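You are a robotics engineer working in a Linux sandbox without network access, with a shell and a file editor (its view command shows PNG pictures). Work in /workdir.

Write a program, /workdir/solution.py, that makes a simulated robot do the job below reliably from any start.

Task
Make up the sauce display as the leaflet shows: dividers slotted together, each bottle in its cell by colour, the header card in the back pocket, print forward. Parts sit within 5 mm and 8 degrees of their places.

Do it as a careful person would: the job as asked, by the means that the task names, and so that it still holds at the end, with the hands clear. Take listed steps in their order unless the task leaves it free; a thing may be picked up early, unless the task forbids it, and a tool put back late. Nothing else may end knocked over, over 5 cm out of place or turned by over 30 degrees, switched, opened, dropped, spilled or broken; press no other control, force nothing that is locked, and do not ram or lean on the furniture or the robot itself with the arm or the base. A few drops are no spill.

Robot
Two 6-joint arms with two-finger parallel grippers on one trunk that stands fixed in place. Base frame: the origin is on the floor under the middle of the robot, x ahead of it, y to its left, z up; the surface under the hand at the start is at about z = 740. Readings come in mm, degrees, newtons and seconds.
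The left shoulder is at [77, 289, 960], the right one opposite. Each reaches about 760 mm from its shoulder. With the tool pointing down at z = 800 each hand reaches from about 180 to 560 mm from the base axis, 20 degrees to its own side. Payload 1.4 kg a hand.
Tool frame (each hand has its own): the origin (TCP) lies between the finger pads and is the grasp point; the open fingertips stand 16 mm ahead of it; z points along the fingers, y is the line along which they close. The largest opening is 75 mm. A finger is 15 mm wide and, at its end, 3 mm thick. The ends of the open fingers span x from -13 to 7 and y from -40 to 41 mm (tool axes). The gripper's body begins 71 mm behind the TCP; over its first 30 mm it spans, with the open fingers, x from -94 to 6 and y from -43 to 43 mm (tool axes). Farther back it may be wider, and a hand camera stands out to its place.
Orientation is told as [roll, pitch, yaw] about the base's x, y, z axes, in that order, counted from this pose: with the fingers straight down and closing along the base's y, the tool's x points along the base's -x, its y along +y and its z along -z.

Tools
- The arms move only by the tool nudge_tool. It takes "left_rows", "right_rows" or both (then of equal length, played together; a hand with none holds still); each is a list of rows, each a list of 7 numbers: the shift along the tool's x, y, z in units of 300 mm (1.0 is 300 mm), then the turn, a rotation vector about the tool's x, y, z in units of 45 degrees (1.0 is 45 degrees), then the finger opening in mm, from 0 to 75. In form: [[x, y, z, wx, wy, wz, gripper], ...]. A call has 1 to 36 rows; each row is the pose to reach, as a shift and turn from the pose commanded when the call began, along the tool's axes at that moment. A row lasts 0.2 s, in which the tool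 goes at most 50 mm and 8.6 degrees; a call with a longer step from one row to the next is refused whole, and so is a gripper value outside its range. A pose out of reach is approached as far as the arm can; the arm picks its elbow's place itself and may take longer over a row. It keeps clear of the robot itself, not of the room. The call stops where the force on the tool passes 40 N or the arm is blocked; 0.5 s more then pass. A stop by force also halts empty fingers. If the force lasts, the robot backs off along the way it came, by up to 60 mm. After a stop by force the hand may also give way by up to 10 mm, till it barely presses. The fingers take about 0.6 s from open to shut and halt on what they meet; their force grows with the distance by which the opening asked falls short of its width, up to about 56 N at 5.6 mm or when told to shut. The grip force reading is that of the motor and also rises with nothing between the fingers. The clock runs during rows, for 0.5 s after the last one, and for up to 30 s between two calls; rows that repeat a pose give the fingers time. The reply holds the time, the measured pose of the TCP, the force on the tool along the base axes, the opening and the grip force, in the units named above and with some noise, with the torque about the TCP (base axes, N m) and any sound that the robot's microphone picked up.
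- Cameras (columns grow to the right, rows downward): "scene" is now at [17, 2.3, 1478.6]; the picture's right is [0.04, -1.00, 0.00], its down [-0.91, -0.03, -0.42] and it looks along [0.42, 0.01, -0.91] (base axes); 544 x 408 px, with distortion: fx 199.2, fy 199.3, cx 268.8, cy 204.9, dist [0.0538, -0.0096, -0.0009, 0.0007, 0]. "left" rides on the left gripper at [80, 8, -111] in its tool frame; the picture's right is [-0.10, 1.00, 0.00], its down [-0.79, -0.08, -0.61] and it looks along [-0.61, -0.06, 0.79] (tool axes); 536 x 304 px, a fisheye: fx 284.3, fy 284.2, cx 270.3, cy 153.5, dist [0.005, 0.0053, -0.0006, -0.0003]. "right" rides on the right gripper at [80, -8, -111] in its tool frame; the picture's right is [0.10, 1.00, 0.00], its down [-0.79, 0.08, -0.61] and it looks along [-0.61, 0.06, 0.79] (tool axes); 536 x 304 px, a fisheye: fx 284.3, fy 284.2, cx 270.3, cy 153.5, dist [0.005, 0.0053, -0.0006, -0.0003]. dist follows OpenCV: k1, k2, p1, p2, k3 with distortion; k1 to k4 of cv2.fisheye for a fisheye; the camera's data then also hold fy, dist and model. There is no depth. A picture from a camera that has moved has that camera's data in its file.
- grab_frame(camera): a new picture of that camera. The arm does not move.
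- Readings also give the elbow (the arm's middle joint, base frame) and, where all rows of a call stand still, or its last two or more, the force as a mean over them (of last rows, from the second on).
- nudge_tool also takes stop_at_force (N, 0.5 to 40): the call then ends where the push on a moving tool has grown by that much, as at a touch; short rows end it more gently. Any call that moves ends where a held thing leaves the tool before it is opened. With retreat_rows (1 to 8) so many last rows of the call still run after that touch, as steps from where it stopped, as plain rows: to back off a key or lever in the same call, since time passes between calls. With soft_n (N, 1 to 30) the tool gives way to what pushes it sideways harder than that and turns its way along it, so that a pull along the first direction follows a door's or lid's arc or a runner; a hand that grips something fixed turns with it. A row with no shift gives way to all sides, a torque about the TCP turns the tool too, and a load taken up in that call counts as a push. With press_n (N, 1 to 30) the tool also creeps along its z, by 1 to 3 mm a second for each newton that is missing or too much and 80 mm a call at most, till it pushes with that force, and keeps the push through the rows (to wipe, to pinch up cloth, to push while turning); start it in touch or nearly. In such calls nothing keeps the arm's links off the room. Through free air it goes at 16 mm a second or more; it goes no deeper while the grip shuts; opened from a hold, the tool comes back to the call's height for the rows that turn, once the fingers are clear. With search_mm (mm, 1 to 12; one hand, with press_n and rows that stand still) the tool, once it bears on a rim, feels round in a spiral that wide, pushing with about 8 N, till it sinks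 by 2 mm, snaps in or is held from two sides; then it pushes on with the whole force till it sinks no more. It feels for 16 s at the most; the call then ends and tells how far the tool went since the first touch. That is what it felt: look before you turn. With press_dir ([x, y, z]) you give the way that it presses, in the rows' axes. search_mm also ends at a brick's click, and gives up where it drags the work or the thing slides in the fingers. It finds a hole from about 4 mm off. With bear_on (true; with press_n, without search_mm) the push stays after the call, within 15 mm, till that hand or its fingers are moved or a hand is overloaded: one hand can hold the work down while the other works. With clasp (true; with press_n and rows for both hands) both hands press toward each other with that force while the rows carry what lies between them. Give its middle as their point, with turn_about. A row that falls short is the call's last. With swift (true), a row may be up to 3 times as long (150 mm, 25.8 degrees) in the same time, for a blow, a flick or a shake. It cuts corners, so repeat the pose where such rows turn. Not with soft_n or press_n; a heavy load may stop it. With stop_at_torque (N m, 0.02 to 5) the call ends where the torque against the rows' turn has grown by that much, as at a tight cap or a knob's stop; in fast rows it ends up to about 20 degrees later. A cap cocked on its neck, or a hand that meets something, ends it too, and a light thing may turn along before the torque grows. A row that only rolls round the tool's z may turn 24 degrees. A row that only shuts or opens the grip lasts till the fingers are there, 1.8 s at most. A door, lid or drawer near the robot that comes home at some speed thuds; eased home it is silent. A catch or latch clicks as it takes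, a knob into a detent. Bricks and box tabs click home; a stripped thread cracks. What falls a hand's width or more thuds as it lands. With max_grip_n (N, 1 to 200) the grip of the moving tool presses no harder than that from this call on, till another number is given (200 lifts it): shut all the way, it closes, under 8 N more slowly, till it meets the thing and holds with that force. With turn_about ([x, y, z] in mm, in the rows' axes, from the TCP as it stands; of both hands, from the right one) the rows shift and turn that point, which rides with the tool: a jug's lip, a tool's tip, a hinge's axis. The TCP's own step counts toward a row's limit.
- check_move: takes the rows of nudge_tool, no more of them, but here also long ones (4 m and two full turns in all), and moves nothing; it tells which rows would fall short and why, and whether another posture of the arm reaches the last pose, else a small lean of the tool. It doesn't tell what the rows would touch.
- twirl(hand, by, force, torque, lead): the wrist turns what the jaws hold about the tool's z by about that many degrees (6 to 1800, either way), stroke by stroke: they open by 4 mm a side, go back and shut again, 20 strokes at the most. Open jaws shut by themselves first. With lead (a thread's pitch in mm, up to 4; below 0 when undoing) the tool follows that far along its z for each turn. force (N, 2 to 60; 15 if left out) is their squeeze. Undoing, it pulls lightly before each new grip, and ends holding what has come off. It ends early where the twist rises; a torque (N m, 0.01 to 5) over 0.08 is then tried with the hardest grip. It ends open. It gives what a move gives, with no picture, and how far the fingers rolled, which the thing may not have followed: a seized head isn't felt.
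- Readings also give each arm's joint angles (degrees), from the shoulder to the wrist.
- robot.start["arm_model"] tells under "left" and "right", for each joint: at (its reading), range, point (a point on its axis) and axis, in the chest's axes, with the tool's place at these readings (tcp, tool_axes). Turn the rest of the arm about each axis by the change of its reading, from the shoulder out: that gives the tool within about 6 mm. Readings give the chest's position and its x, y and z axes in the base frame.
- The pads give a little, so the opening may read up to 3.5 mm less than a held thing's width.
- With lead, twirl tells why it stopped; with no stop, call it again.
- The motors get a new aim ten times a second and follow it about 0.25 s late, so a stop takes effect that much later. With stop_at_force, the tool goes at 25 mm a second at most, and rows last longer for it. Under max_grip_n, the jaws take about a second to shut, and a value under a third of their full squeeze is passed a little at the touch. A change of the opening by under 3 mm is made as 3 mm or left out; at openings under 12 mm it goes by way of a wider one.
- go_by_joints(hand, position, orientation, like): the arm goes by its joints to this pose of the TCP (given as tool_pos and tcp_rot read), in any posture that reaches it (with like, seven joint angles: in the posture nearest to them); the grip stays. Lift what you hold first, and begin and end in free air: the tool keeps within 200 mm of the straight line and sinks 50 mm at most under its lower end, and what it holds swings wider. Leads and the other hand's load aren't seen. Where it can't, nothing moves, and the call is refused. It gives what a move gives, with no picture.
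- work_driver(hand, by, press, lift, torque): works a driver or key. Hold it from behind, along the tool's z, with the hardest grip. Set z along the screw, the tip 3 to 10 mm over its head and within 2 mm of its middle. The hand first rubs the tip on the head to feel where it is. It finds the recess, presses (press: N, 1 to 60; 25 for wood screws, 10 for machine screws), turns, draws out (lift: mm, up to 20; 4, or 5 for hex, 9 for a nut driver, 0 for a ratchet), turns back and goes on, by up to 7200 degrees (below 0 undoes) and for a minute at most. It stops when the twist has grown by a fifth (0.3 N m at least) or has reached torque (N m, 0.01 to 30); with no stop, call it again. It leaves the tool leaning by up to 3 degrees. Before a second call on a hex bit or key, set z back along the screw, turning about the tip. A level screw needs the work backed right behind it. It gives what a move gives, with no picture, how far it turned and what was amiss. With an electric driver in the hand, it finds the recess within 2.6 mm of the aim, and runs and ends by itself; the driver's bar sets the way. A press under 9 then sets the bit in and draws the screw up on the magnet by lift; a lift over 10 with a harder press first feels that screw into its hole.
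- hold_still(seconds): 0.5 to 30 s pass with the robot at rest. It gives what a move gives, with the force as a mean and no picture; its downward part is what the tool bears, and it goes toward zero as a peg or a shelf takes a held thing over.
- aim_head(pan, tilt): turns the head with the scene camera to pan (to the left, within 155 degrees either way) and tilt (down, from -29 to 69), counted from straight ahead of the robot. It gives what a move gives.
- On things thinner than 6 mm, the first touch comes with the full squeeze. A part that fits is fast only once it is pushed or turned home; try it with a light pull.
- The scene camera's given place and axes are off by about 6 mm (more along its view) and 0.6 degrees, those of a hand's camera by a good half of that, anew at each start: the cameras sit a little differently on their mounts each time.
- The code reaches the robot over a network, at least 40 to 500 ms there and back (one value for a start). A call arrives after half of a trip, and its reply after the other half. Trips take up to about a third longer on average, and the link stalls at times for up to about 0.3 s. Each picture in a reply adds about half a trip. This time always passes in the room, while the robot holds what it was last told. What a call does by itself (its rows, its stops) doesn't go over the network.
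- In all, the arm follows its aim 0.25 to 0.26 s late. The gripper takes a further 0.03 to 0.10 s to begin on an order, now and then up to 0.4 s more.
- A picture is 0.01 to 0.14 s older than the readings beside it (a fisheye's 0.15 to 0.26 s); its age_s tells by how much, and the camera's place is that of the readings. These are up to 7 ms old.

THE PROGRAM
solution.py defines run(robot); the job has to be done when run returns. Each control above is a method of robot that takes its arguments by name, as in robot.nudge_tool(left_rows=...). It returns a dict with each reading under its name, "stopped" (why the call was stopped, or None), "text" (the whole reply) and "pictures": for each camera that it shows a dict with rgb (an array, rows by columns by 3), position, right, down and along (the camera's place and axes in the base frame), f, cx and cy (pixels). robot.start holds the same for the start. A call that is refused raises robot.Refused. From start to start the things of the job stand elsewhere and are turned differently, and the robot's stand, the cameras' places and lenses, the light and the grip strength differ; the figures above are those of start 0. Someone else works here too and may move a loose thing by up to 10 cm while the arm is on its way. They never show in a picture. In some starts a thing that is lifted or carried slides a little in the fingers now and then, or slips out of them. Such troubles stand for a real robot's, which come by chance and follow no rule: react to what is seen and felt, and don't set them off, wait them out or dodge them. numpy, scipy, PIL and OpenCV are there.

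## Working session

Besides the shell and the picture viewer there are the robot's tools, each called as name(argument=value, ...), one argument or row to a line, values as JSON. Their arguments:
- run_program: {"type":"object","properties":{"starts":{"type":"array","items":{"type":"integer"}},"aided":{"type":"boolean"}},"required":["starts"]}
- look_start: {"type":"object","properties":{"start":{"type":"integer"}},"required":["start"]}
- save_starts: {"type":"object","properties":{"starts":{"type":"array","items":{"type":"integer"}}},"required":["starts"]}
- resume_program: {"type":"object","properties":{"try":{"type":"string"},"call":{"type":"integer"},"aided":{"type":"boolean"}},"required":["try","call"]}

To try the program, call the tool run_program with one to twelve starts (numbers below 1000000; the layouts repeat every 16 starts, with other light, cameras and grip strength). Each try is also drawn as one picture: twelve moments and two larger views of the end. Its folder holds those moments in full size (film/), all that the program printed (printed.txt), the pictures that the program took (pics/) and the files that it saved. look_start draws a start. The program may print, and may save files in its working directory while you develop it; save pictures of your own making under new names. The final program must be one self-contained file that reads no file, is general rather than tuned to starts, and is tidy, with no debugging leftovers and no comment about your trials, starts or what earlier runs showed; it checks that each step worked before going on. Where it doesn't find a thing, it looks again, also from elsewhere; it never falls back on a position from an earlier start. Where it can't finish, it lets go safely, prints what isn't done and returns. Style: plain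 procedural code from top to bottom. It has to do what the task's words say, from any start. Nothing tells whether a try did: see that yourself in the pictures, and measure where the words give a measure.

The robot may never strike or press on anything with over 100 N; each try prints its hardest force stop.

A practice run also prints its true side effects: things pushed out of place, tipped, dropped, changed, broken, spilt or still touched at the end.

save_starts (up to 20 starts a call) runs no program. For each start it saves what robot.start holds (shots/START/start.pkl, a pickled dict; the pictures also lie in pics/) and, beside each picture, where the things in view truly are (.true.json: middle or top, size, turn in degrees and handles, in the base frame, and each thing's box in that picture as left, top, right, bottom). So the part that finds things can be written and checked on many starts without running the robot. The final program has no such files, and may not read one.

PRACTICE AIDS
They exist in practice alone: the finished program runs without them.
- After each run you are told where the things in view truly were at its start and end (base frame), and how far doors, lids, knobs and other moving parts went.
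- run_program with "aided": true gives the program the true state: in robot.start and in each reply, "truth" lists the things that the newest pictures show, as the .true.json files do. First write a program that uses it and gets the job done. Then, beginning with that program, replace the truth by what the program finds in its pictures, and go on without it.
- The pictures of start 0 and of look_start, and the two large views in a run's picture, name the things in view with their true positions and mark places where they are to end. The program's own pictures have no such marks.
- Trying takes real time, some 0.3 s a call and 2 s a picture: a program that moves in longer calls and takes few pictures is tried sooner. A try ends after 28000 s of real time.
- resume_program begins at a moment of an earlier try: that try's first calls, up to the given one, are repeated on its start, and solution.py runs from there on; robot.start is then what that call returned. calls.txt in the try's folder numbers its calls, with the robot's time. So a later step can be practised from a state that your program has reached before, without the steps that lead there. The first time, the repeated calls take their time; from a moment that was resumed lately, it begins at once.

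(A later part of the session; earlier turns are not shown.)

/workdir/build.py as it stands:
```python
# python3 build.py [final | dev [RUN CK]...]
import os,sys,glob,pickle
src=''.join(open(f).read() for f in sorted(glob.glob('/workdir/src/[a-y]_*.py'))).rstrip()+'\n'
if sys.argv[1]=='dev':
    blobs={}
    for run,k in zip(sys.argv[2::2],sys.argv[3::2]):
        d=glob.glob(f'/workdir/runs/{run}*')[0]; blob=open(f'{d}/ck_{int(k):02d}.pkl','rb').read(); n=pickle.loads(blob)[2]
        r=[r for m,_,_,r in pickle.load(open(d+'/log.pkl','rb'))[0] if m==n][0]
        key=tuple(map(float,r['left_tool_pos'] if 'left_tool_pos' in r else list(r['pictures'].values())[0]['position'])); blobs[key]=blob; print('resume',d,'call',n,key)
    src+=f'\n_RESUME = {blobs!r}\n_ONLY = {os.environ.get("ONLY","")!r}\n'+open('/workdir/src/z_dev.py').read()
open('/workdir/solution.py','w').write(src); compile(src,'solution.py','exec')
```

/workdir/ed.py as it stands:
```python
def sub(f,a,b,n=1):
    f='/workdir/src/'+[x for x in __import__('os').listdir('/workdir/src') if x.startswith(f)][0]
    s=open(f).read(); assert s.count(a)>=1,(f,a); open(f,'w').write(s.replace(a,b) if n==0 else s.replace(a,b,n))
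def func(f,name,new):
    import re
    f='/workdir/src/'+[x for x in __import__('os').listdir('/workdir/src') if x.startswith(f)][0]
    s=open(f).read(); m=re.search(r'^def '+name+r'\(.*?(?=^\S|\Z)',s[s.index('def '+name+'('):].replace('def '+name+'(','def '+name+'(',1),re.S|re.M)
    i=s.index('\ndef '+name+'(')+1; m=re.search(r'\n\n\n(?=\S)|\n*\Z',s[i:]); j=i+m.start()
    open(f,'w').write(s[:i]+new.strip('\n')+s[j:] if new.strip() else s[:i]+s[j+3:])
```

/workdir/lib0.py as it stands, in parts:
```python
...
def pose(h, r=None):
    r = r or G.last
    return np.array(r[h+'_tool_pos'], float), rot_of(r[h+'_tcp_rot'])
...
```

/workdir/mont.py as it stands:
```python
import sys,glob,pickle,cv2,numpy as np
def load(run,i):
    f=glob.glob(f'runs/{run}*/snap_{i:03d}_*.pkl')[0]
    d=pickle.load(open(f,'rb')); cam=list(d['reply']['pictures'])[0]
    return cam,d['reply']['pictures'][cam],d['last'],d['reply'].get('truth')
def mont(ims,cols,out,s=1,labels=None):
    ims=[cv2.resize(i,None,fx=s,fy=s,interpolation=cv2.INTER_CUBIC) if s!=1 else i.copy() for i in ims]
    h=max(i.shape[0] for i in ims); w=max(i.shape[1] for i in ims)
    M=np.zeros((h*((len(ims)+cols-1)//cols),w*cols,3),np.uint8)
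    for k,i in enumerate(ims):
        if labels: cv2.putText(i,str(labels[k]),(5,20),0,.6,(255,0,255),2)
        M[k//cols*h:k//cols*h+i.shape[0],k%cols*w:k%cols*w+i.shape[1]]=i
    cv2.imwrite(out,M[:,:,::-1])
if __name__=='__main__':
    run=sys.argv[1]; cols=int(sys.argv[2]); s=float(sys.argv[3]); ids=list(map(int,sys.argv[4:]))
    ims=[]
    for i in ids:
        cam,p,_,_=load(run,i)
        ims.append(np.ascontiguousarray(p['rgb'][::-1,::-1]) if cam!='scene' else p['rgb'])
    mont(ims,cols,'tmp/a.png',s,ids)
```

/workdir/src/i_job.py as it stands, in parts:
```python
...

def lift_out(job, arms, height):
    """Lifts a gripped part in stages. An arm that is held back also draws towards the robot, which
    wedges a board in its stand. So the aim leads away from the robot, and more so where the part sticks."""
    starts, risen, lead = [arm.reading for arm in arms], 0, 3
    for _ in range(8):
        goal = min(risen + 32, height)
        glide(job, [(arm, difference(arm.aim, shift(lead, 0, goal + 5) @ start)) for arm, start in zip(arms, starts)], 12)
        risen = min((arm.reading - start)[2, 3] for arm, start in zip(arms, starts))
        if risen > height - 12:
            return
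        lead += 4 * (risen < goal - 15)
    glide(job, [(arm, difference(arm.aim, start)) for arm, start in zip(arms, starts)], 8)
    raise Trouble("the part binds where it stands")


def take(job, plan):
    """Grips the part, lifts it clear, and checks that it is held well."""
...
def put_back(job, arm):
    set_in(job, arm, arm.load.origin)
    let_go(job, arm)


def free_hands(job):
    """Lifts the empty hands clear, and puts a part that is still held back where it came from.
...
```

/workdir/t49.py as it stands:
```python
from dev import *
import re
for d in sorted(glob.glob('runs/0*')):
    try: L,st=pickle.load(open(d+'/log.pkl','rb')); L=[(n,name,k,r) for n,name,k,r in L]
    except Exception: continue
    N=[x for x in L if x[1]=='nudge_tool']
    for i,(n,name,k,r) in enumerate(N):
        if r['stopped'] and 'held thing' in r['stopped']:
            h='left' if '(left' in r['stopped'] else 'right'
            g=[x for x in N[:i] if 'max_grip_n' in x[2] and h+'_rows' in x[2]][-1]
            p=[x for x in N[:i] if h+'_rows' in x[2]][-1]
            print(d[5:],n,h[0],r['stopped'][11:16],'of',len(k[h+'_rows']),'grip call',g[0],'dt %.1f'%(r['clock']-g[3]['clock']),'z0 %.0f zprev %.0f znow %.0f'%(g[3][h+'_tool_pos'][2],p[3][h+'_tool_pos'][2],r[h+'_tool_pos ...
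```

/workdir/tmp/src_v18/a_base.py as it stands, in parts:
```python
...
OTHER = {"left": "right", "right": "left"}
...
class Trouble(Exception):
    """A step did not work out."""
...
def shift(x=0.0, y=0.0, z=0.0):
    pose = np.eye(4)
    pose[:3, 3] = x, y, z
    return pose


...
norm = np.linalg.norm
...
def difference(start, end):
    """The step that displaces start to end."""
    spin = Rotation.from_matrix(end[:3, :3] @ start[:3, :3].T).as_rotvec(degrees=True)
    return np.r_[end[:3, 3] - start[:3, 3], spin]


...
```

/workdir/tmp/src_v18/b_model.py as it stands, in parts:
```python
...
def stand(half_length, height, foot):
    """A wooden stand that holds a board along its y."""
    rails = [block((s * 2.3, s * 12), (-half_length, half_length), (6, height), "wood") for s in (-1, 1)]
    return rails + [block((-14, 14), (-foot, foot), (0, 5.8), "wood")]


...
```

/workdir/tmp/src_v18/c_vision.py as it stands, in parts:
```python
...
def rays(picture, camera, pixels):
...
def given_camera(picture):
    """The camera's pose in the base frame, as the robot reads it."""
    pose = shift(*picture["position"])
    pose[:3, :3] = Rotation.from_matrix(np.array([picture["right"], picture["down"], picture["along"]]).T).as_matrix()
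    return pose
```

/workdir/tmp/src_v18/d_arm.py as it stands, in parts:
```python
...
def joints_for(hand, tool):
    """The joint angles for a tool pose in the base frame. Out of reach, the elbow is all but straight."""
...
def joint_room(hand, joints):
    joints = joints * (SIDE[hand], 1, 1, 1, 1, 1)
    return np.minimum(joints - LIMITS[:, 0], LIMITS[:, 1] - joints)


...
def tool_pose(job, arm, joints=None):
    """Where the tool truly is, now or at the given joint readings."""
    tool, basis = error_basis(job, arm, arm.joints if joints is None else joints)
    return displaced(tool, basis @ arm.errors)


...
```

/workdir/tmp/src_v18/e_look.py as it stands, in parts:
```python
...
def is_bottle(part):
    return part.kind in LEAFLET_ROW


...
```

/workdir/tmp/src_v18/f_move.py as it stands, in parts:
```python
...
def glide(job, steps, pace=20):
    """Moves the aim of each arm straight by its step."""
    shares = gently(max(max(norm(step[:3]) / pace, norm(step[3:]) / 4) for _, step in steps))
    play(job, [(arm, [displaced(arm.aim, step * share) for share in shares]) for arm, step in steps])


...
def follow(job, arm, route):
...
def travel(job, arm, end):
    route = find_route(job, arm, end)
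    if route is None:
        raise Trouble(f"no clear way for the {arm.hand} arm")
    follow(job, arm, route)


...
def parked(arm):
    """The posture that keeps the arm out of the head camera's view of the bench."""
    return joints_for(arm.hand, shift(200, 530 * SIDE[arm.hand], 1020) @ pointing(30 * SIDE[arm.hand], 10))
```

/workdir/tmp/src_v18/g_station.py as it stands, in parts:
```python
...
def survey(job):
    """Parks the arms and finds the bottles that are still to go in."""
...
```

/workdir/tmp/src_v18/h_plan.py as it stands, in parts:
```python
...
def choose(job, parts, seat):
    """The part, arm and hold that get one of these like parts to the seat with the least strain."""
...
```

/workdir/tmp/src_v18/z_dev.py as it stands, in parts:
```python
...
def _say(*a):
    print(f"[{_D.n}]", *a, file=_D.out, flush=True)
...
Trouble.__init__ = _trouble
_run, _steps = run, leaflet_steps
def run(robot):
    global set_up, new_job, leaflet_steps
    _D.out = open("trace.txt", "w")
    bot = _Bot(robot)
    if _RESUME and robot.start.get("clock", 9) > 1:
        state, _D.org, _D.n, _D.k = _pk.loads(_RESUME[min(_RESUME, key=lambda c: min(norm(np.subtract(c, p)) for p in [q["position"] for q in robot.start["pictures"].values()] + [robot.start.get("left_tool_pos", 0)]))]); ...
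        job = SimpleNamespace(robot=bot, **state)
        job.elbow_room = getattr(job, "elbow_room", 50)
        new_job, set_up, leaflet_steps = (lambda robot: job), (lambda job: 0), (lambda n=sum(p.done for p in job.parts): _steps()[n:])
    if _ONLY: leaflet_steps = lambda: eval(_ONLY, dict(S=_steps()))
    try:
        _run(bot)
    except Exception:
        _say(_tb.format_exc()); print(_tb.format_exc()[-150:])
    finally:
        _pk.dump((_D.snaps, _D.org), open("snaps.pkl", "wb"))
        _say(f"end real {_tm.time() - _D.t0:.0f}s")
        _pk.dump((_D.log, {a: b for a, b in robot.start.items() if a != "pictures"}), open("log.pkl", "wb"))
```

```bash
cd /workdir; sed -i "s/h='left' if '(left' in r\['stopped'\] else 'right'/h='left' if '(left' in r['stopped'] or 'right_rows' not in k else 'right'/; s/ and 'held thing' in r\['stopped'\]/ and 'held thing' in r['stopped'] and 'both' not in r['stopped']/" t49.py; python3 t49.py | cut -c1-200;  python3 - <<'E'
import pickle
L,_=pickle.load(open('/workdir/runs/020_start97/log.pkl','rb'))
for n,name,k,r in L:
    if n==373: print(r['text'][-420:]); print([[round(v*s) for v,s in zip(row,(300,300,300,45,45,45,1))] for row in k['left_rows']]); print(r.keys())
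E
```

```text
012_start17 461 l row 5 of 6 grip call 442 dt 29.3 z0 849 zprev 940 znow 969 xy [355. 397.] pitch -35.6 gap 24.2 0.0 F 25.4 0.1 []
012_start17 534 r row 5 of 8 grip call 532 dt 4.3 z0 842 zprev 860 znow 940 xy [ 604. -234.] pitch -52.2 gap 24.1 0.0 F 26.8 42.9 []
015_start62 822 l row 7 of 8 grip call 819 dt 9.3 z0 905 zprev 979 znow 994 xy [695.  25.] pitch -88.9 gap 21.1 3.0 F 7.9 48.3 []
015_start62 942 l row 2 of 2 grip call 819 dt 180.3 z0 905 zprev 916 znow 902 xy [695.  25.] pitch -88.9 gap 21.1 23.7 F 7.9 0.7 []
016_start70 355 r row 4 of 8 grip call 351 dt 5.3 z0 836 zprev 855 znow 906 xy [ 535. -185.] pitch -42.7 gap 24.1 0.0 F 30.2 40.1 []
019_start94 410 r row 5 of 5 grip call 409 dt 1.8 z0 847 zprev 847 znow 875 xy [ 443. -472.] pitch -47.4 gap 24.1 10.3 F 27.7 0.0 []
020_start104 380 l row 3 of 3 grip call 367 dt 13.4 z0 854 zprev 852 znow 854 xy [632. 494.] pitch -41.0 gap 22.1 0.0 F 27.6 7.4 []
020_start104 398 l row 5 of 5 grip call 397 dt 2.0 z0 839 zprev 839 znow 861 xy [641. 492.] pitch -43.6 gap 24.1 0.0 F 27.4 31.8 []
020_start104 421 l row 5 of 7 grip call 415 dt 7.1 z0 837 zprev 850 znow 911 xy [639. 493.] pitch -50.8 gap 24.1 0.0 F 27.0 43.6 []
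020_start106 430 l row 5 of 5 grip call 429 dt 2.6 z0 846 zprev 846 znow 875 xy [450. 332.] pitch -32.6 gap 24.0 0.0 F 28.3 18.7 []
020_start106 493 r row 4 of 7 grip call 489 dt 5.7 z0 843 zprev 865 znow 942 xy [ 463. -120.] pitch -37.8 gap 24.2 0.0 F 29.5 27.8 []
020_start110 297 l row 5 of 5 grip call 296 dt 2.3 z0 844 zprev 844 znow 870 xy [700. 276.] pitch -52.5 gap 24.1 0.0 F 28.2 29.2 []
020_start97 373 l row 5 of 7 grip call 369 dt 5.9 z0 849 zprev 873 znow 967 xy [354. 397.] pitch -35.6 gap 24.4 0.0 F 25.8 39.8 ['heard: thud']
pper_force: 0.1
right_joint angles: [33.9, 29.1, 0.0, 74.4, 48.4, 98.0, 14.9]
right_elbow: [183.0, -216.9, 1191.0]
left joints allow a turn about the tool's z of: [190.0, -50.0]
chest position: [-0.1, 0.1, 960.0]
chest axes: [[1.0, 0.0, 0.0], [0.0, 1.0, 0.0], [0.0, 0.0, 1.0]]
head pan, tilt: [12.7, 48.1]
heard: thud
stopped in row 5 (left hand): the held thing left the tool; the commanded pose is now the measured one
[[-5, -2, -6, 0, 0, 0, 0], [-18, -4, -22, 0, 0, 0, 0], [-34, -5, -44, 0, 0, 0, 0], [-49, -2, -68, -1, 0, 1, 0], [-60, 2, -87, -1, 1, 1, 0], [-65, 4, -95, -1, 1, 1, 0], [-65, 4, -95, -1, 1, 1, 0]]
dict_keys(['stopped', 'text', 'clock', 'left_tool_pos', 'left_tcp_rot', 'left_wrist_force', 'left_wrist_torque', 'left_finger_gap', 'left_gripper_force', 'left_joint angles', 'left_elbow', 'right_tool_pos', 'right_tcp_rot', 'right_wrist_force', 'right_wrist_torque', 'right_finger_gap', 'right_gripper_force', 'right_joint angles', 'right_elbow', "left joints allow a turn about the tool's z of", 'chest position', 'chest axes', 'head pan, tilt', 'heard', 'stopped in row 5 (left hand)', 'truth', 'pictures'])
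```

```bash
cd /workdir; python3 - <<'E'
from dev import *
import json
d='runs/020_start97'
L,_=pickle.load(open(d+'/log.pkl','rb'))
for n,name,k,r in L:
    if n in (372,373,374): print(n,name,[(t['centre'],t['tilt']) for t in r.get('truth',[]) if t['name'].startswith('green') and t['centre'][1]>370], list(r.get('pictures',{})))
idx={}
for f in glob.glob(d+'/pics/*.json'):
    if 'true' in f: continue
    idx[tuple(np.round(json.load(open(f))['position'],1))+(f.split('_')[-1],)]=f
fs=sorted(glob.glob(d+'/pics/*.png')); 
print([os.path.basename(f) for f in fs if 355<int(os.path.basename(f).split('_')[0])<385])
E
sed -n 368,378p runs/020_start97/calls.txt | cut -c1-150
```

```text
372 grab_frame [([351.0, 393.0, 820.0], 2)] ['right']
373 nudge_tool [([277.0, 387.0, 21.0], 91)] []
374 grab_frame [([278.0, 396.0, 20.0], 90)] ['scene']
['359_scene.png', '362_left.png', '364_left.png', '370_left.png', '371_right.png', '375_left.png', '376_right.png', '378_left.png', '379_right.png']
368 608.8 s nudge_tool
369 611.5 s nudge_tool
370 613.2 s nudge_tool
371 613.6 s grab_frame
372 613.9 s grab_frame
373 617.4 s nudge_tool
374 617.6 s grab_frame
375 617.9 s grab_frame
376 618.1 s grab_frame
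377 619.5 s nudge_tool
378 621.4 s nudge_tool
```

```bash
cd /workdir; python3 - <<'E'
import cv2,numpy as np
d='runs/020_start97/pics/'
a=cv2.imread(d+'359_scene.png'); b=cv2.imread(d+'370_left.png')[::-1,::-1]; c=cv2.imread(d+'364_left.png')[::-1,::-1]
a=cv2.resize(a[150:408,100:400],None,fx=608/258,fy=608/258,interpolation=cv2.INTER_CUBIC)
cv2.imwrite('tmp/o.png',np.hstack([a,np.vstack([c,b])]))
E
```

```text
(no output)
```

View /workdir/tmp/o.png

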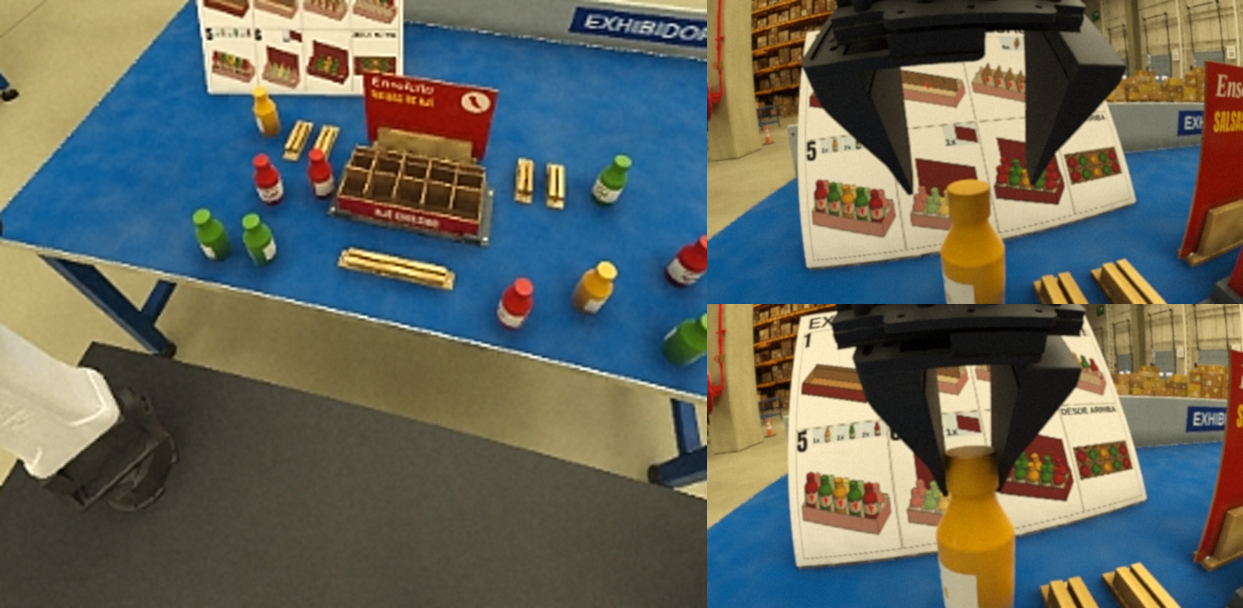

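```bash
cd /workdir; python3 - <<'E'
from dev import *
import json
p=json.load(open('runs/020_start97/pics/359_scene.json')); p['rgb']=cv2.imread('runs/020_start97/pics/359_scene.png')[...,::-1]
cam=given_camera(p); k=258/608
for u,v in ((20,243),(350,318),(690,393),(100,100),(520,20)):
    w=rays(p,cam,np.array([100+u*k,150+v*k])); x=cam[:3,3]+w*(740-cam[2,3])/w[2]; print(x-(515,100,740))
E
```

```text
[-207.71  633.35    0.  ]
[-212.99   54.14    0.  ]
[-203.75 -432.37    0.  ]
[124.85 715.33   0.  ]
[ 623.22 -156.65    0.  ]
```

```bash
cd /workdir; cat > e4.py <<'E'
from ed import *
func('i','lift_out','''
def lift_out(job, arms, height):
    """Lifts a gripped part in stages. An arm that is held back also draws towards the robot, which
    wedges a board in its stand. So the aim leads away from the robot, and more so where the part sticks."""
    starts, risen, lead, aim = [arm.reading for arm in arms], 0, 3, 5
    for _ in range(8):
        aim = min(aim + height - risen, risen + 37)
        glide(job, [(arm, difference(arm.aim, shift(lead, 0, aim) @ start)) for arm, start in zip(arms, starts)], 12)
        before, risen = risen, min((arm.reading - start)[2, 3] for arm, start in zip(arms, starts))
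        if risen > height - 9:
            return
        lead += 4 * (risen < before + 8)
    glide(job, [(arm, difference(arm.aim, start)) for arm, start in zip(arms, starts)], 8)
    raise Trouble("the part binds where it stands")
''')
sub('z','''    if _ONLY: leaflet_steps''','''    if _ONLY == "LIFTS":
        do_step, leaflet_steps = _lifts, lambda: [("red", 0, 0)]
    elif _ONLY: leaflet_steps''')
sub('z','global set_up, new_job, leaflet_steps','global set_up, new_job, leaflet_steps, do_step')
sub('z','''_run, _steps = run''','''def _lifts(job, *a):
    job.mishaps = 0; survey(job)
    for i in range(40):
        B = [p for p in job.parts if is_bottle(p)]; part = B[i // 2 % len(B)]
        try:
            plan = choose(job, [part], shift(*part.pose[:2, 3]))
            if plan.cost == np.inf: continue
            job.plan = plan; arm = plan.arm
            if tool_pose(job, job.arms[OTHER[arm.hand]])[2, 3] < 250: travel(job, job.arms[OTHER[arm.hand]], parked(job.arms[OTHER[arm.hand]]))
            _say("plan lift", i, part.kind, part.pose[:2, 3]); take(job, plan)
            up = joints_for(arm.hand, shift(z=100) @ arm.reading)
            if joint_room(arm.hand, up).min() > 2: follow(job, arm, [arm.joints, up])
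            put_back(job, arm)
        except Trouble:
            try: free_hands(job)
            except Trouble: free_hands(job)
            survey(job)
_run, _steps = run''')
E
python3 e4.py; ONLY=LIFTS python3 build.py dev
```

```text
(no output)
```

run_program(
  starts=[17,70,94,97,104,106,110],
  aided=true,
)

```text
start 17: the program ran to its end; ended at 1474 s after 1027 calls; force stops 0; side effects: show bottle2 on the floor; picture: runs/021_start17/film.png
truly, at the start (base frame, mm): long divider middle [385.0, 100.0, 780.0], turned -90.0 degrees; short divider middle [610.0, 350.0, 780.0], turned 0.0 degrees; short divider middle [610.0, 295.0, 780.0], turned 0.0 degrees; short divider middle [610.0, -95.0, 780.0], turned 0.0 degrees; short divider middle [610.0, -150.0, 780.0], turned 0.0 degrees; header card middle [640.0, 100.0, 838.0], turned -90.0 degrees; red sauce bottle middle [474.0, 348.0, 796.0], turned -64.0 degrees; red sauce bottle middle [506.0, 263.0, 796.0], turned 13.0 degrees; green sauce bottle middle [364.0, 317.0, 796.0], turned 65.0 degrees; green sauce bottle middle [356.0, 393.0, 796.0], turned 178.0 degrees; yellow sauce bottle middle [399.0, -196.0, 796.0], turned 3.0 degrees; yellow sauce bottle middle [626.0, 415.0, 796.0], turned 153.0 degrees; green sauce bottle middle [442.0, -79.0, 796.0], turned 85.0 degrees; green sauce bottle middle [603.0, -233.0, 796.0], turned -145.0 degrees; red sauce bottle middle [349.0, -85.0, 796.0], turned -168.0 degrees; red sauce bottle middle [517.0, -102.0, 796.0], turned -72.0 degrees
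truly, at the end (base frame, mm): long divider middle [385.0, 100.0, 780.0], turned -90.0 degrees; short divider middle [610.0, 350.0, 780.0], turned 0.0 degrees; short divider middle [610.0, 295.0, 780.0], turned 0.0 degrees; short divider middle [610.0, -95.0, 780.0], turned 0.0 degrees; short divider middle [610.0, -150.0, 780.0], turned 0.0 degrees; header card middle [640.0, 100.0, 838.0], turned -90.0 degrees; red sauce bottle middle [460.0, 347.0, 796.0], turned -65.0 degrees; red sauce bottle middle [507.0, 263.0, 796.0], turned 14.0 degrees; green sauce bottle middle [195.0, 325.0, 20.0], turned 99.0 degrees; green sauce bottle middle [350.0, 385.0, 796.0], turned 176.0 degrees; yellow sauce bottle middle [401.0, -194.0, 796.0], turned 1.0 degrees; yellow sauce bottle middle [630.0, 414.0, 796.0], turned 152.0 degrees; green sauce bottle middle [447.0, -75.0, 796.0], turned 86.0 degrees; green sauce bottle middle [597.0, -234.0, 796.0], turned -149.0 degrees; red sauce bottle middle [358.0, -74.0, 796.0], turned -171.0 degrees; red sauce bottle middle [523.0, -103.0, 796.0], turned -73.0 degrees

start 70: the program ran to its end; ended at 1244 s after 961 calls; force stops 0; side effects: none; picture: runs/021_start70/film.png
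truly, at the start (base frame, mm): long divider middle [435.0, 0.0, 780.0], turned -90.0 degrees; short divider middle [660.0, 250.0, 780.0], turned 0.0 degrees; short divider middle [660.0, 195.0, 780.0], turned 0.0 degrees; short divider middle [660.0, -195.0, 780.0], turned 0.0 degrees; short divider middle [660.0, -250.0, 780.0], turned 0.0 degrees; header card middle [690.0, 0.0, 838.0], turned -90.0 degrees; red sauce bottle middle [394.0, 303.0, 796.0], turned 53.0 degrees; red sauce bottle middle [533.0, 164.0, 796.0], turned -80.0 degrees; green sauce bottle middle [467.0, 169.0, 796.0], turned -64.0 degrees; green sauce bottle middle [534.0, 402.0, 796.0], turned -70.0 degrees; yellow sauce bottle middle [393.0, -307.0, 796.0], turned 13.0 degrees; yellow sauce bottle middle [523.0, 241.0, 796.0], turned -94.0 degrees; green sauce bottle middle [530.0, -181.0, 796.0], turned -136.0 degrees; green sauce bottle middle [522.0, -366.0, 796.0], turned -136.0 degrees; red sauce bottle middle [418.0, -226.0, 796.0], turned -121.0 degrees; red sauce bottle middle [517.0, -302.0, 796.0], turned 90.0 degrees
truly, at the end (base frame, mm): long divider middle [435.0, 0.0, 780.0], turned -90.0 degrees; short divider middle [660.0, 250.0, 780.0], turned 0.0 degrees; short divider middle [660.0, 195.0, 780.0], turned 0.0 degrees; short divider middle [660.0, -195.0, 780.0], turned 0.0 degrees; short divider middle [660.0, -250.0, 780.0], turned 0.0 degrees; header card middle [690.0, 0.0, 838.0], turned -90.0 degrees; red sauce bottle middle [397.0, 301.0, 796.0], turned 53.0 degrees; red sauce bottle middle [544.0, 164.0, 796.0], turned -82.0 degrees; green sauce bottle middle [473.0, 170.0, 796.0], turned -64.0 degrees; green sauce bottle middle [532.0, 407.0, 796.0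], turned -68.0 degrees; yellow sauce bottle middle [394.0, -304.0, 796.0], turned 16.0 degrees; yellow sauce bottle middle [522.0, 237.0, 796.0], turned -95.0 degrees; green sauce bottle middle [450.0, -174.0, 760.0], turned -94.0 degrees; green sauce bottle middle [600.0, -372.0, 760.0], turned -95.0 degrees; red sauce bottle middle [419.0, -223.0, 796.0], turned -121.0 degrees; red sauce bottle middle [520.0, -305.0, 796.0], turned 85.0 degrees

start 94: the program ran to its end; ended at 1433 s after 1027 calls; force stops 0; side effects: none; picture: runs/021_start94/film.png
truly, at the start (base frame, mm): long divider middle [435.0, -50.0, 780.0], turned -90.0 degrees; short divider middle [660.0, 200.0, 780.0], turned 0.0 degrees; short divider middle [660.0, 145.0, 780.0], turned 0.0 degrees; short divider middle [660.0, -245.0, 780.0], turned 0.0 degrees; short divider middle [660.0, -300.0, 780.0], turned 0.0 degrees; header card middle [690.0, -50.0, 838.0], turned -90.0 degrees; red sauce bottle middle [429.0, 293.0, 796.0], turned 71.0 degrees; red sauce bottle middle [520.0, 144.0, 796.0], turned -109.0 degrees; green sauce bottle middle [420.0, 175.0, 796.0], turned -178.0 degrees; green sauce bottle middle [502.0, 337.0, 796.0], turned -56.0 degrees; yellow sauce bottle middle [389.0, -361.0, 796.0], turned 92.0 degrees; yellow sauce bottle middle [696.0, 275.0, 796.0], turned 74.0 degrees; green sauce bottle middle [528.0, -246.0, 796.0], turned 159.0 degrees; green sauce bottle middle [540.0, -408.0, 796.0], turned -94.0 degrees; red sauce bottle middle [410.0, -224.0, 796.0], turned -112.0 degrees; red sauce bottle middle [531.0, -326.0, 796.0], turned 102.0 degrees
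truly, at the end (base frame, mm): long divider middle [435.0, -50.0, 780.0], turned -90.0 degrees; short divider middle [660.0, 200.0, 780.0], turned 0.0 degrees; short divider middle [660.0, 145.0, 780.0], turned 0.0 degrees; short divider middle [660.0, -245.0, 780.0], turned 0.0 degrees; short divider middle [660.0, -300.0, 780.0], turned 0.0 degrees; header card middle [690.0, -50.0, 838.0], turned -90.0 degrees; red sauce bottle middle [436.0, 297.0, 796.0], turned 73.0 degrees; red sauce bottle middle [520.0, 142.0, 796.0], turned -108.0 degrees; green sauce bottle middle [416.0, 175.0, 796.0], turned -177.0 degrees; green sauce bottle middle [505.0, 340.0, 796.0], turned -56.0 degrees; yellow sauce bottle middle [390.0, -363.0, 796.0], turned 91.0 degrees; yellow sauce bottle middle [704.0, 276.0, 796.0], turned 75.0 degrees; green sauce bottle middle [527.0, -245.0, 796.0], turned 158.0 degrees; green sauce bottle middle [541.0, -411.0, 796.0], turned -94.0 degrees; red sauce bottle middle [412.0, -223.0, 796.0], turned -112.0 degrees; red sauce bottle middle [541.0, -328.0, 796.0], turned 101.0 degrees

start 97: the program ran to its end; ended at 1488 s after 1043 calls; force stops 0; side effects: none; picture: runs/021_start97/film.png
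truly, at the start (base frame, mm): long divider middle [385.0, 100.0, 780.0], turned -90.0 degrees; short divider middle [610.0, 350.0, 780.0], turned 0.0 degrees; short divider middle [610.0, 295.0, 780.0], turned 0.0 degrees; short divider middle [610.0, -95.0, 780.0], turned 0.0 degrees; short divider middle [610.0, -150.0, 780.0], turned 0.0 degrees; header card middle [640.0, 100.0, 838.0], turned -90.0 degrees; red sauce bottle middle [474.0, 348.0, 796.0], turned -64.0 degrees; red sauce bottle middle [506.0, 263.0, 796.0], turned 13.0 degrees; green sauce bottle middle [364.0, 317.0, 796.0], turned 65.0 degrees; green sauce bottle middle [356.0, 393.0, 796.0], turned 178.0 degrees; yellow sauce bottle middle [399.0, -196.0, 796.0], turned 3.0 degrees; yellow sauce bottle middle [626.0, 415.0, 796.0], turned 153.0 degrees; green sauce bottle middle [442.0, -79.0, 796.0], turned 85.0 degrees; green sauce bottle middle [603.0, -233.0, 796.0], turned -145.0 degrees; red sauce bottle middle [349.0, -85.0, 796.0], turned -168.0 degrees; red sauce bottle middle [517.0, -102.0, 796.0], turned -72.0 degrees
truly, at the end (base frame, mm): long divider middle [385.0, 100.0, 780.0], turned -90.0 degrees; short divider middle [610.0, 350.0, 780.0], turned 0.0 degrees; short divider middle [610.0, 295.0, 780.0], turned 0.0 degrees; short divider middle [610.0, -95.0, 780.0], turned 0.0 degrees; short divider middle [610.0, -150.0, 780.0], turned 0.0 degrees; header card middle [640.0, 100.0, 838.0], turned -90.0 degrees; red sauce bottle middle [485.0, 351.0, 796.0], turned -63.0 degrees; red sauce bottle middle [508.0, 263.0, 796.0], turned 13.0 degrees; green sauce bottle middle [364.0, 323.0, 796.0], turned 65.0 degrees; green sauce bottle middle [352.0, 385.0, 796.0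], turned 178.0 degrees; yellow sauce bottle middle [402.0, -194.0, 796.0], turned 3.0 degrees; yellow sauce bottle middle [636.0, 411.0, 796.0], turned 152.0 degrees; green sauce bottle middle [443.0, -78.0, 796.0], turned 85.0 degrees; green sauce bottle middle [615.0, -235.0, 796.0], turned -148.0 degrees; red sauce bottle middle [352.0, -84.0, 796.0], turned -172.0 degrees; red sauce bottle middle [524.0, -100.0, 796.0], turned -72.0 degrees

start 104: the program ran to its end; ended at 1296 s after 976 calls; force stops 0; side effects: none; picture: runs/021_start104/film.png
truly, at the start (base frame, mm): long divider middle [385.0, 150.0, 780.0], turned -90.0 degrees; short divider middle [610.0, 400.0, 780.0], turned 0.0 degrees; short divider middle [610.0, 345.0, 780.0], turned 0.0 degrees; short divider middle [610.0, -45.0, 780.0], turned 0.0 degrees; short divider middle [610.0, -100.0, 780.0], turned 0.0 degrees; header card middle [640.0, 150.0, 838.0], turned -90.0 degrees; red sauce bottle middle [457.0, 403.0, 796.0], turned 33.0 degrees; red sauce bottle middle [522.0, 357.0, 796.0], turned -2.0 degrees; green sauce bottle middle [452.0, 324.0, 796.0], turned 87.0 degrees; green sauce bottle middle [362.0, 508.0, 796.0], turned 126.0 degrees; yellow sauce bottle middle [361.0, -152.0, 796.0], turned 150.0 degrees; yellow sauce bottle middle [630.0, 498.0, 796.0], turned -121.0 degrees; green sauce bottle middle [498.0, -44.0, 796.0], turned -87.0 degrees; green sauce bottle middle [581.0, -256.0, 796.0], turned 121.0 degrees; red sauce bottle middle [341.0, 59.0, 796.0], turned 158.0 degrees; red sauce bottle middle [381.0, -57.0, 796.0], turned -62.0 degrees
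truly, at the end (base frame, mm): long divider middle [385.0, 150.0, 780.0], turned -90.0 degrees; short divider middle [629.0, 402.0, 780.0], turned 0.0 degrees; short divider middle [610.0, 345.0, 780.0], turned 0.0 degrees; short divider middle [610.0, -45.0, 780.0], turned 0.0 degrees; short divider middle [610.0, -100.0, 780.0], turned 0.0 degrees; header card middle [640.0, 150.0, 838.0], turned -90.0 degrees; red sauce bottle middle [535.0, 396.0, 760.0], turned -119.0 degrees; red sauce bottle middle [515.0, 350.0, 796.0], turned -3.0 degrees; green sauce bottle middle [450.0, 325.0, 796.0], turned 89.0 degrees; green sauce bottle middle [364.0, 504.0, 796.0], turned 127.0 degrees; yellow sauce bottle middle [364.0, -149.0, 796.0], turned 150.0 degrees; yellow sauce bottle middle [637.0, 499.0, 796.0], turned -121.0 degrees; green sauce bottle middle [503.0, -42.0, 796.0], turned -88.0 degrees; green sauce bottle middle [573.0, -259.0, 796.0], turned 120.0 degrees; red sauce bottle middle [343.0, 57.0, 796.0], turned 156.0 degrees; red sauce bottle middle [384.0, -52.0, 796.0], turned -60.0 degrees

start 106: the program ran to its end; ended at 1580 s after 1019 calls; force stops 0; side effects: none; picture: runs/021_start106/film.png
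truly, at the start (base frame, mm): long divider middle [335.0, 150.0, 780.0], turned -90.0 degrees; short divider middle [560.0, 400.0, 780.0], turned 0.0 degrees; short divider middle [560.0, 345.0, 780.0], turned 0.0 degrees; short divider middle [560.0, -45.0, 780.0], turned 0.0 degrees; short divider middle [560.0, -100.0, 780.0], turned 0.0 degrees; header card middle [590.0, 150.0, 838.0], turned -90.0 degrees; red sauce bottle middle [313.0, 437.0, 796.0], turned -55.0 degrees; red sauce bottle middle [449.0, 333.0, 796.0], turned 177.0 degrees; green sauce bottle middle [305.0, 321.0, 796.0], turned 55.0 degrees; green sauce bottle middle [418.0, 521.0, 796.0], turned 12.0 degrees; yellow sauce bottle middle [353.0, -114.0, 796.0], turned -117.0 degrees; yellow sauce bottle middle [470.0, 427.0, 796.0], turned -69.0 degrees; green sauce bottle middle [455.0, -31.0, 796.0], turned 168.0 degrees; green sauce bottle middle [523.0, -214.0, 796.0], turned -151.0 degrees; red sauce bottle middle [318.0, -11.0, 796.0], turned 92.0 degrees; red sauce bottle middle [461.0, -121.0, 796.0], turned 107.0 degrees
truly, at the end (base frame, mm): long divider middle [335.0, 150.0, 780.0], turned -90.0 degrees; short divider middle [560.0, 400.0, 780.0], turned 0.0 degrees; short divider middle [560.0, 345.0, 780.0], turned 0.0 degrees; short divider middle [560.0, -45.0, 780.0], turned 0.0 degrees; short divider middle [560.0, -100.0, 780.0], turned 0.0 degrees; header card middle [590.0, 150.0, 838.0], turned -90.0 degrees; red sauce bottle middle [307.0, 433.0, 796.0], turned -55.0 degrees; red sauce bottle middle [452.0, 334.0, 796.0], turned 177.0 degrees; green sauce bottle middle [303.0, 324.0, 796.0], turned 54.0 degrees; green sauce bottle middle [413.0, 520.0, 796.0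], turned 11.0 degrees; yellow sauce bottle middle [353.0, -112.0, 796.0], turned -116.0 degrees; yellow sauce bottle middle [473.0, 424.0, 796.0], turned -76.0 degrees; green sauce bottle middle [457.0, -24.0, 796.0], turned 168.0 degrees; green sauce bottle middle [523.0, -214.0, 796.0], turned -151.0 degrees; red sauce bottle middle [318.0, -10.0, 796.0], turned 94.0 degrees; red sauce bottle middle [450.0, -127.0, 796.0], turned 105.0 degrees

start 110: the program ran to its end; ended at 1511 s after 1028 calls; force stops 0; side effects: show bottle0 on the floor; picture: runs/021_start110/film.png
truly, at the start (base frame, mm): long divider middle [435.0, -50.0, 780.0], turned -90.0 degrees; short divider middle [660.0, 200.0, 780.0], turned 0.0 degrees; short divider middle [660.0, 145.0, 780.0], turned 0.0 degrees; short divider middle [660.0, -245.0, 780.0], turned 0.0 degrees; short divider middle [660.0, -300.0, 780.0], turned 0.0 degrees; header card middle [690.0, -50.0, 838.0], turned -90.0 degrees; red sauce bottle middle [429.0, 293.0, 796.0], turned 71.0 degrees; red sauce bottle middle [520.0, 144.0, 796.0], turned -109.0 degrees; green sauce bottle middle [420.0, 175.0, 796.0], turned -178.0 degrees; green sauce bottle middle [502.0, 337.0, 796.0], turned -56.0 degrees; yellow sauce bottle middle [389.0, -361.0, 796.0], turned 92.0 degrees; yellow sauce bottle middle [696.0, 275.0, 796.0], turned 74.0 degrees; green sauce bottle middle [528.0, -246.0, 796.0], turned 159.0 degrees; green sauce bottle middle [540.0, -408.0, 796.0], turned -94.0 degrees; red sauce bottle middle [410.0, -224.0, 796.0], turned -112.0 degrees; red sauce bottle middle [531.0, -326.0, 796.0], turned 102.0 degrees
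truly, at the end (base frame, mm): long divider middle [435.0, -50.0, 780.0], turned -90.0 degrees; short divider middle [660.0, 200.0, 780.0], turned 0.0 degrees; short divider middle [660.0, 145.0, 780.0], turned 0.0 degrees; short divider middle [660.0, -245.0, 780.0], turned 0.0 degrees; short divider middle [660.0, -300.0, 780.0], turned 0.0 degrees; header card middle [690.0, -50.0, 838.0], turned -90.0 degrees; red sauce bottle middle [409.0, 308.0, 20.0], turned 99.0 degrees; red sauce bottle middle [522.0, 146.0, 796.0], turned -111.0 degrees; green sauce bottle middle [412.0, 176.0, 796.0], turned 179.0 degrees; green sauce bottle middle [506.0, 335.0, 796.0], turned -57.0 degrees; yellow sauce bottle middle [387.0, -363.0, 796.0], turned 90.0 degrees; yellow sauce bottle middle [698.0, 281.0, 796.0], turned 76.0 degrees; green sauce bottle middle [527.0, -249.0, 796.0], turned 158.0 degrees; green sauce bottle middle [538.0, -401.0, 796.0], turned -92.0 degrees; red sauce bottle middle [402.0, -223.0, 796.0], turned -113.0 degrees; red sauce bottle middle [529.0, -326.0, 796.0], turned 101.0 degrees
```

```bash
cd /workdir; cat > t50.py <<'E'
from dev import *
import re
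for pre in sys.argv[1:]:
 for d in sorted(glob.glob(f'runs/{pre}*')):
    L,st=pickle.load(open(d+'/log.pkl','rb')); txt=open(d+'/trace.txt').read()
    N=[x for x in L if x[1]=='nudge_tool']; print(d[5:],'lifts',txt.count('-- take'),'slides',sorted({m[2] for m in re.finditer(r'\[(\d+)\]\s+slid (\S+)',txt) if float(m[2])>5})[:12], 'other',[m[1]+m[2][:30] for m in re.finditer(r'\[(\d+)\] TROUBLE(.*)',txt) if 'held thing' not in m[2]])
    for i,(n,name,k,r) in enumerate(N):
        if r['stopped'] and 'held thing' in r['stopped']:
            h='left' if '(left' in r['stopped'] or 'right_rows' not in k else 'right'
            g=[x for x in N[:i] if 'max_grip_n' in x[2] and h+'_rows' in x[2]][-1]
            p=[x for x in N[:i] if h+'_rows' in x[2]][-1]; at=np.array(g[3][h+'_tool_pos'])
            T=[x[3]['truth'] for x in L if x[0]>n and x[1]=='grab_frame' and x[2]['camera']=='scene'][:2]
            T=[t for t in T[-1] if 'bottle' in t['name']] if T else []
            t=min(T,key=lambda t:norm((t['centre']-at)[:2])-60*(t['tilt']>20)*(norm((t['centre']-at)[:2])<130))
            print('   ',n,h[0],r['stopped'][11:16],'/',len(k[h+'_rows']),'n',n-g[0],'prev %3.0f now %3.0f'%(p[3][h+'_tool_pos'][2]-at[2],r[h+'_tool_pos'][2]-at[2]),'rot',np.round(g[3][h+'_tcp_rot']),'gap',r[h+'_finger_gap'],'->',np.round((t['centre']-at)[:2]),t['centre'][2],'tilt',t['tilt'],r.get('heard',''))
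E
python3 t50.py 021
```

```text
021_start104 lifts 40 slides [] other ['478 the part is not where it was', '489 the part is not where it was', '952 the part is not where it was', '963 the part is not where it was']
    142 l row 6 / 7 n 4 prev  22 now 116 rot [ -0. -22.   2.] gap 0.0 -> [75. -5.] 760.0 tilt 90 
021_start106 lifts 40 slides ['19.1', '19.3', '19.5', '5.1'] other ['511 the part has slid in the fing']
    1006 l row 6 / 6 n 5 prev 112 now  40 rot [  2. -25. -18.] gap 0.0 -> [-1. -2.] 796.0 tilt 0 
021_start110 lifts 40 slides ['21.3', '21.7'] other []
    95 l row 5 / 6 n 5 prev 119 now  45 rot [ -0. -24.  15.] gap 0.0 -> [-22.  14.] 20.0 tilt 90 thud
021_start17 lifts 40 slides ['21.5', '21.6', '21.7'] other ['973 the part has slid in the fing']
    91 l row 5 / 5 n 1 prev   0 now  28 rot [  3. -29.  13.] gap 0.0 -> [-11.  -3.] 796.0 tilt 0 
    413 r row 5 / 7 n 5 prev  24 now 101 rot [ -0. -38.   2.] gap 0.0 -> [-5.  1.] 796.0 tilt 0 
    605 l row 5 / 5 n 1 prev   0 now  29 rot [  3. -29.  13.] gap 0.0 -> [-11.  -4.] 796.0 tilt 0 
    751 l row 4 / 6 n 5 prev 118 now  68 rot [  4. -14. -63.] gap 0.0 -> [-10.  64.] 796.0 tilt 0 thud, thud
    923 l row 5 / 5 n 1 prev   0 now  29 rot [  3. -29.  13.] gap 0.0 -> [-8. -3.] 796.0 tilt 0 
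021_start70 lifts 40 slides ['20.5', '20.7'] other ['118 the part has slid in the fing', '914 the part is not where it was', '926 the part is not where it was', '937 the part is not where it was', '948 the part is not where it was']
    194 r row 7 / 7 n 4 prev  21 now 120 rot [ -2. -22. -60.] gap 0.0 -> [74. -4.] 760.0 tilt 90 
    336 l row 4 / 7 n 4 prev  19 now  82 rot [  1. -26.  14.] gap 0.0 -> [-7. -0.] 796.0 tilt 0 
    852 r row 7 / 7 n 4 prev  17 now 114 rot [  2. -22.  14.] gap 0.0 -> [-81.   6.] 760.0 tilt 90 thud
021_start94 lifts 40 slides [] other []
    91 l row 5 / 5 n 1 prev   0 now  26 rot [ -1. -24. -14.] gap 0.5 -> [-8.  0.] 796.0 tilt 0 
021_start97 lifts 40 slides [] other []
```

```bash
cd /workdir; python3 - <<'E'
from dev import *
for run in ('70','104'):
    d='runs/021_start'+run
    L,_=pickle.load(open(d+'/log.pkl','rb'))
    T=[r['truth'] for n,name,k,r in L if name=='grab_frame' and k['camera']=='scene'][-1]
    for t in T:
        if t['tilt']>20 and 'bottle' in t['name']: print(t)
    print([l[:200] for l in open(d+'/trace.txt') if 'survey' in l][-1])
ims=[]
for run in ('70','104'):
    f=sorted(glob.glob(f'runs/021_start{run}/pics/*scene.png'),key=lambda f:int(os.path.basename(f).split('_')[0]))[-1]
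    ims.append(cv2.resize(cv2.imread(f)[110:270,110:430],None,fx=3,fy=3,interpolation=cv2.INTER_CUBIC))
cv2.imwrite('tmp/o.png',np.vstack(ims))
E
```

```text
{'name': 'green sauce bottle', 'centre': [450.0, -174.0, 760.0], 'size': [41.0, 41.0, 112.0], 'yaw': -94.0, 'tilt': 90, 'foot_top_z': [731.0, 790.0]}
{'name': 'green sauce bottle', 'centre': [600.0, -372.0, 760.0], 'size': [41.0, 41.0, 112.0], 'yaw': -95.0, 'tilt': 90, 'foot_top_z': [732.0, 789.0]}
[956] survey r[-169.  300.] r[ -44. -305.] g[-34. 406.] y[-171. -305.] r[-147. -222.] g[-92. 170.] r[-23. 162.] y[-44. 237.] g[-152. -163.] g[-101. -166.]

{'name': 'red sauce bottle', 'centre': [535.0, 396.0, 760.0], 'size': [41.0, 41.0, 112.0], 'yaw': -119.0, 'tilt': 90, 'foot_top_z': [734.0, 787.0]}
[971] survey r[-171.  -93.] g[-64. 174.] g[ -13. -192.] r[-132. -202.] g[-151.  352.] g[  58. -408.] y[-152. -299.] r[  1. 200.] y[120. 346.] r[-67. 227.]
```

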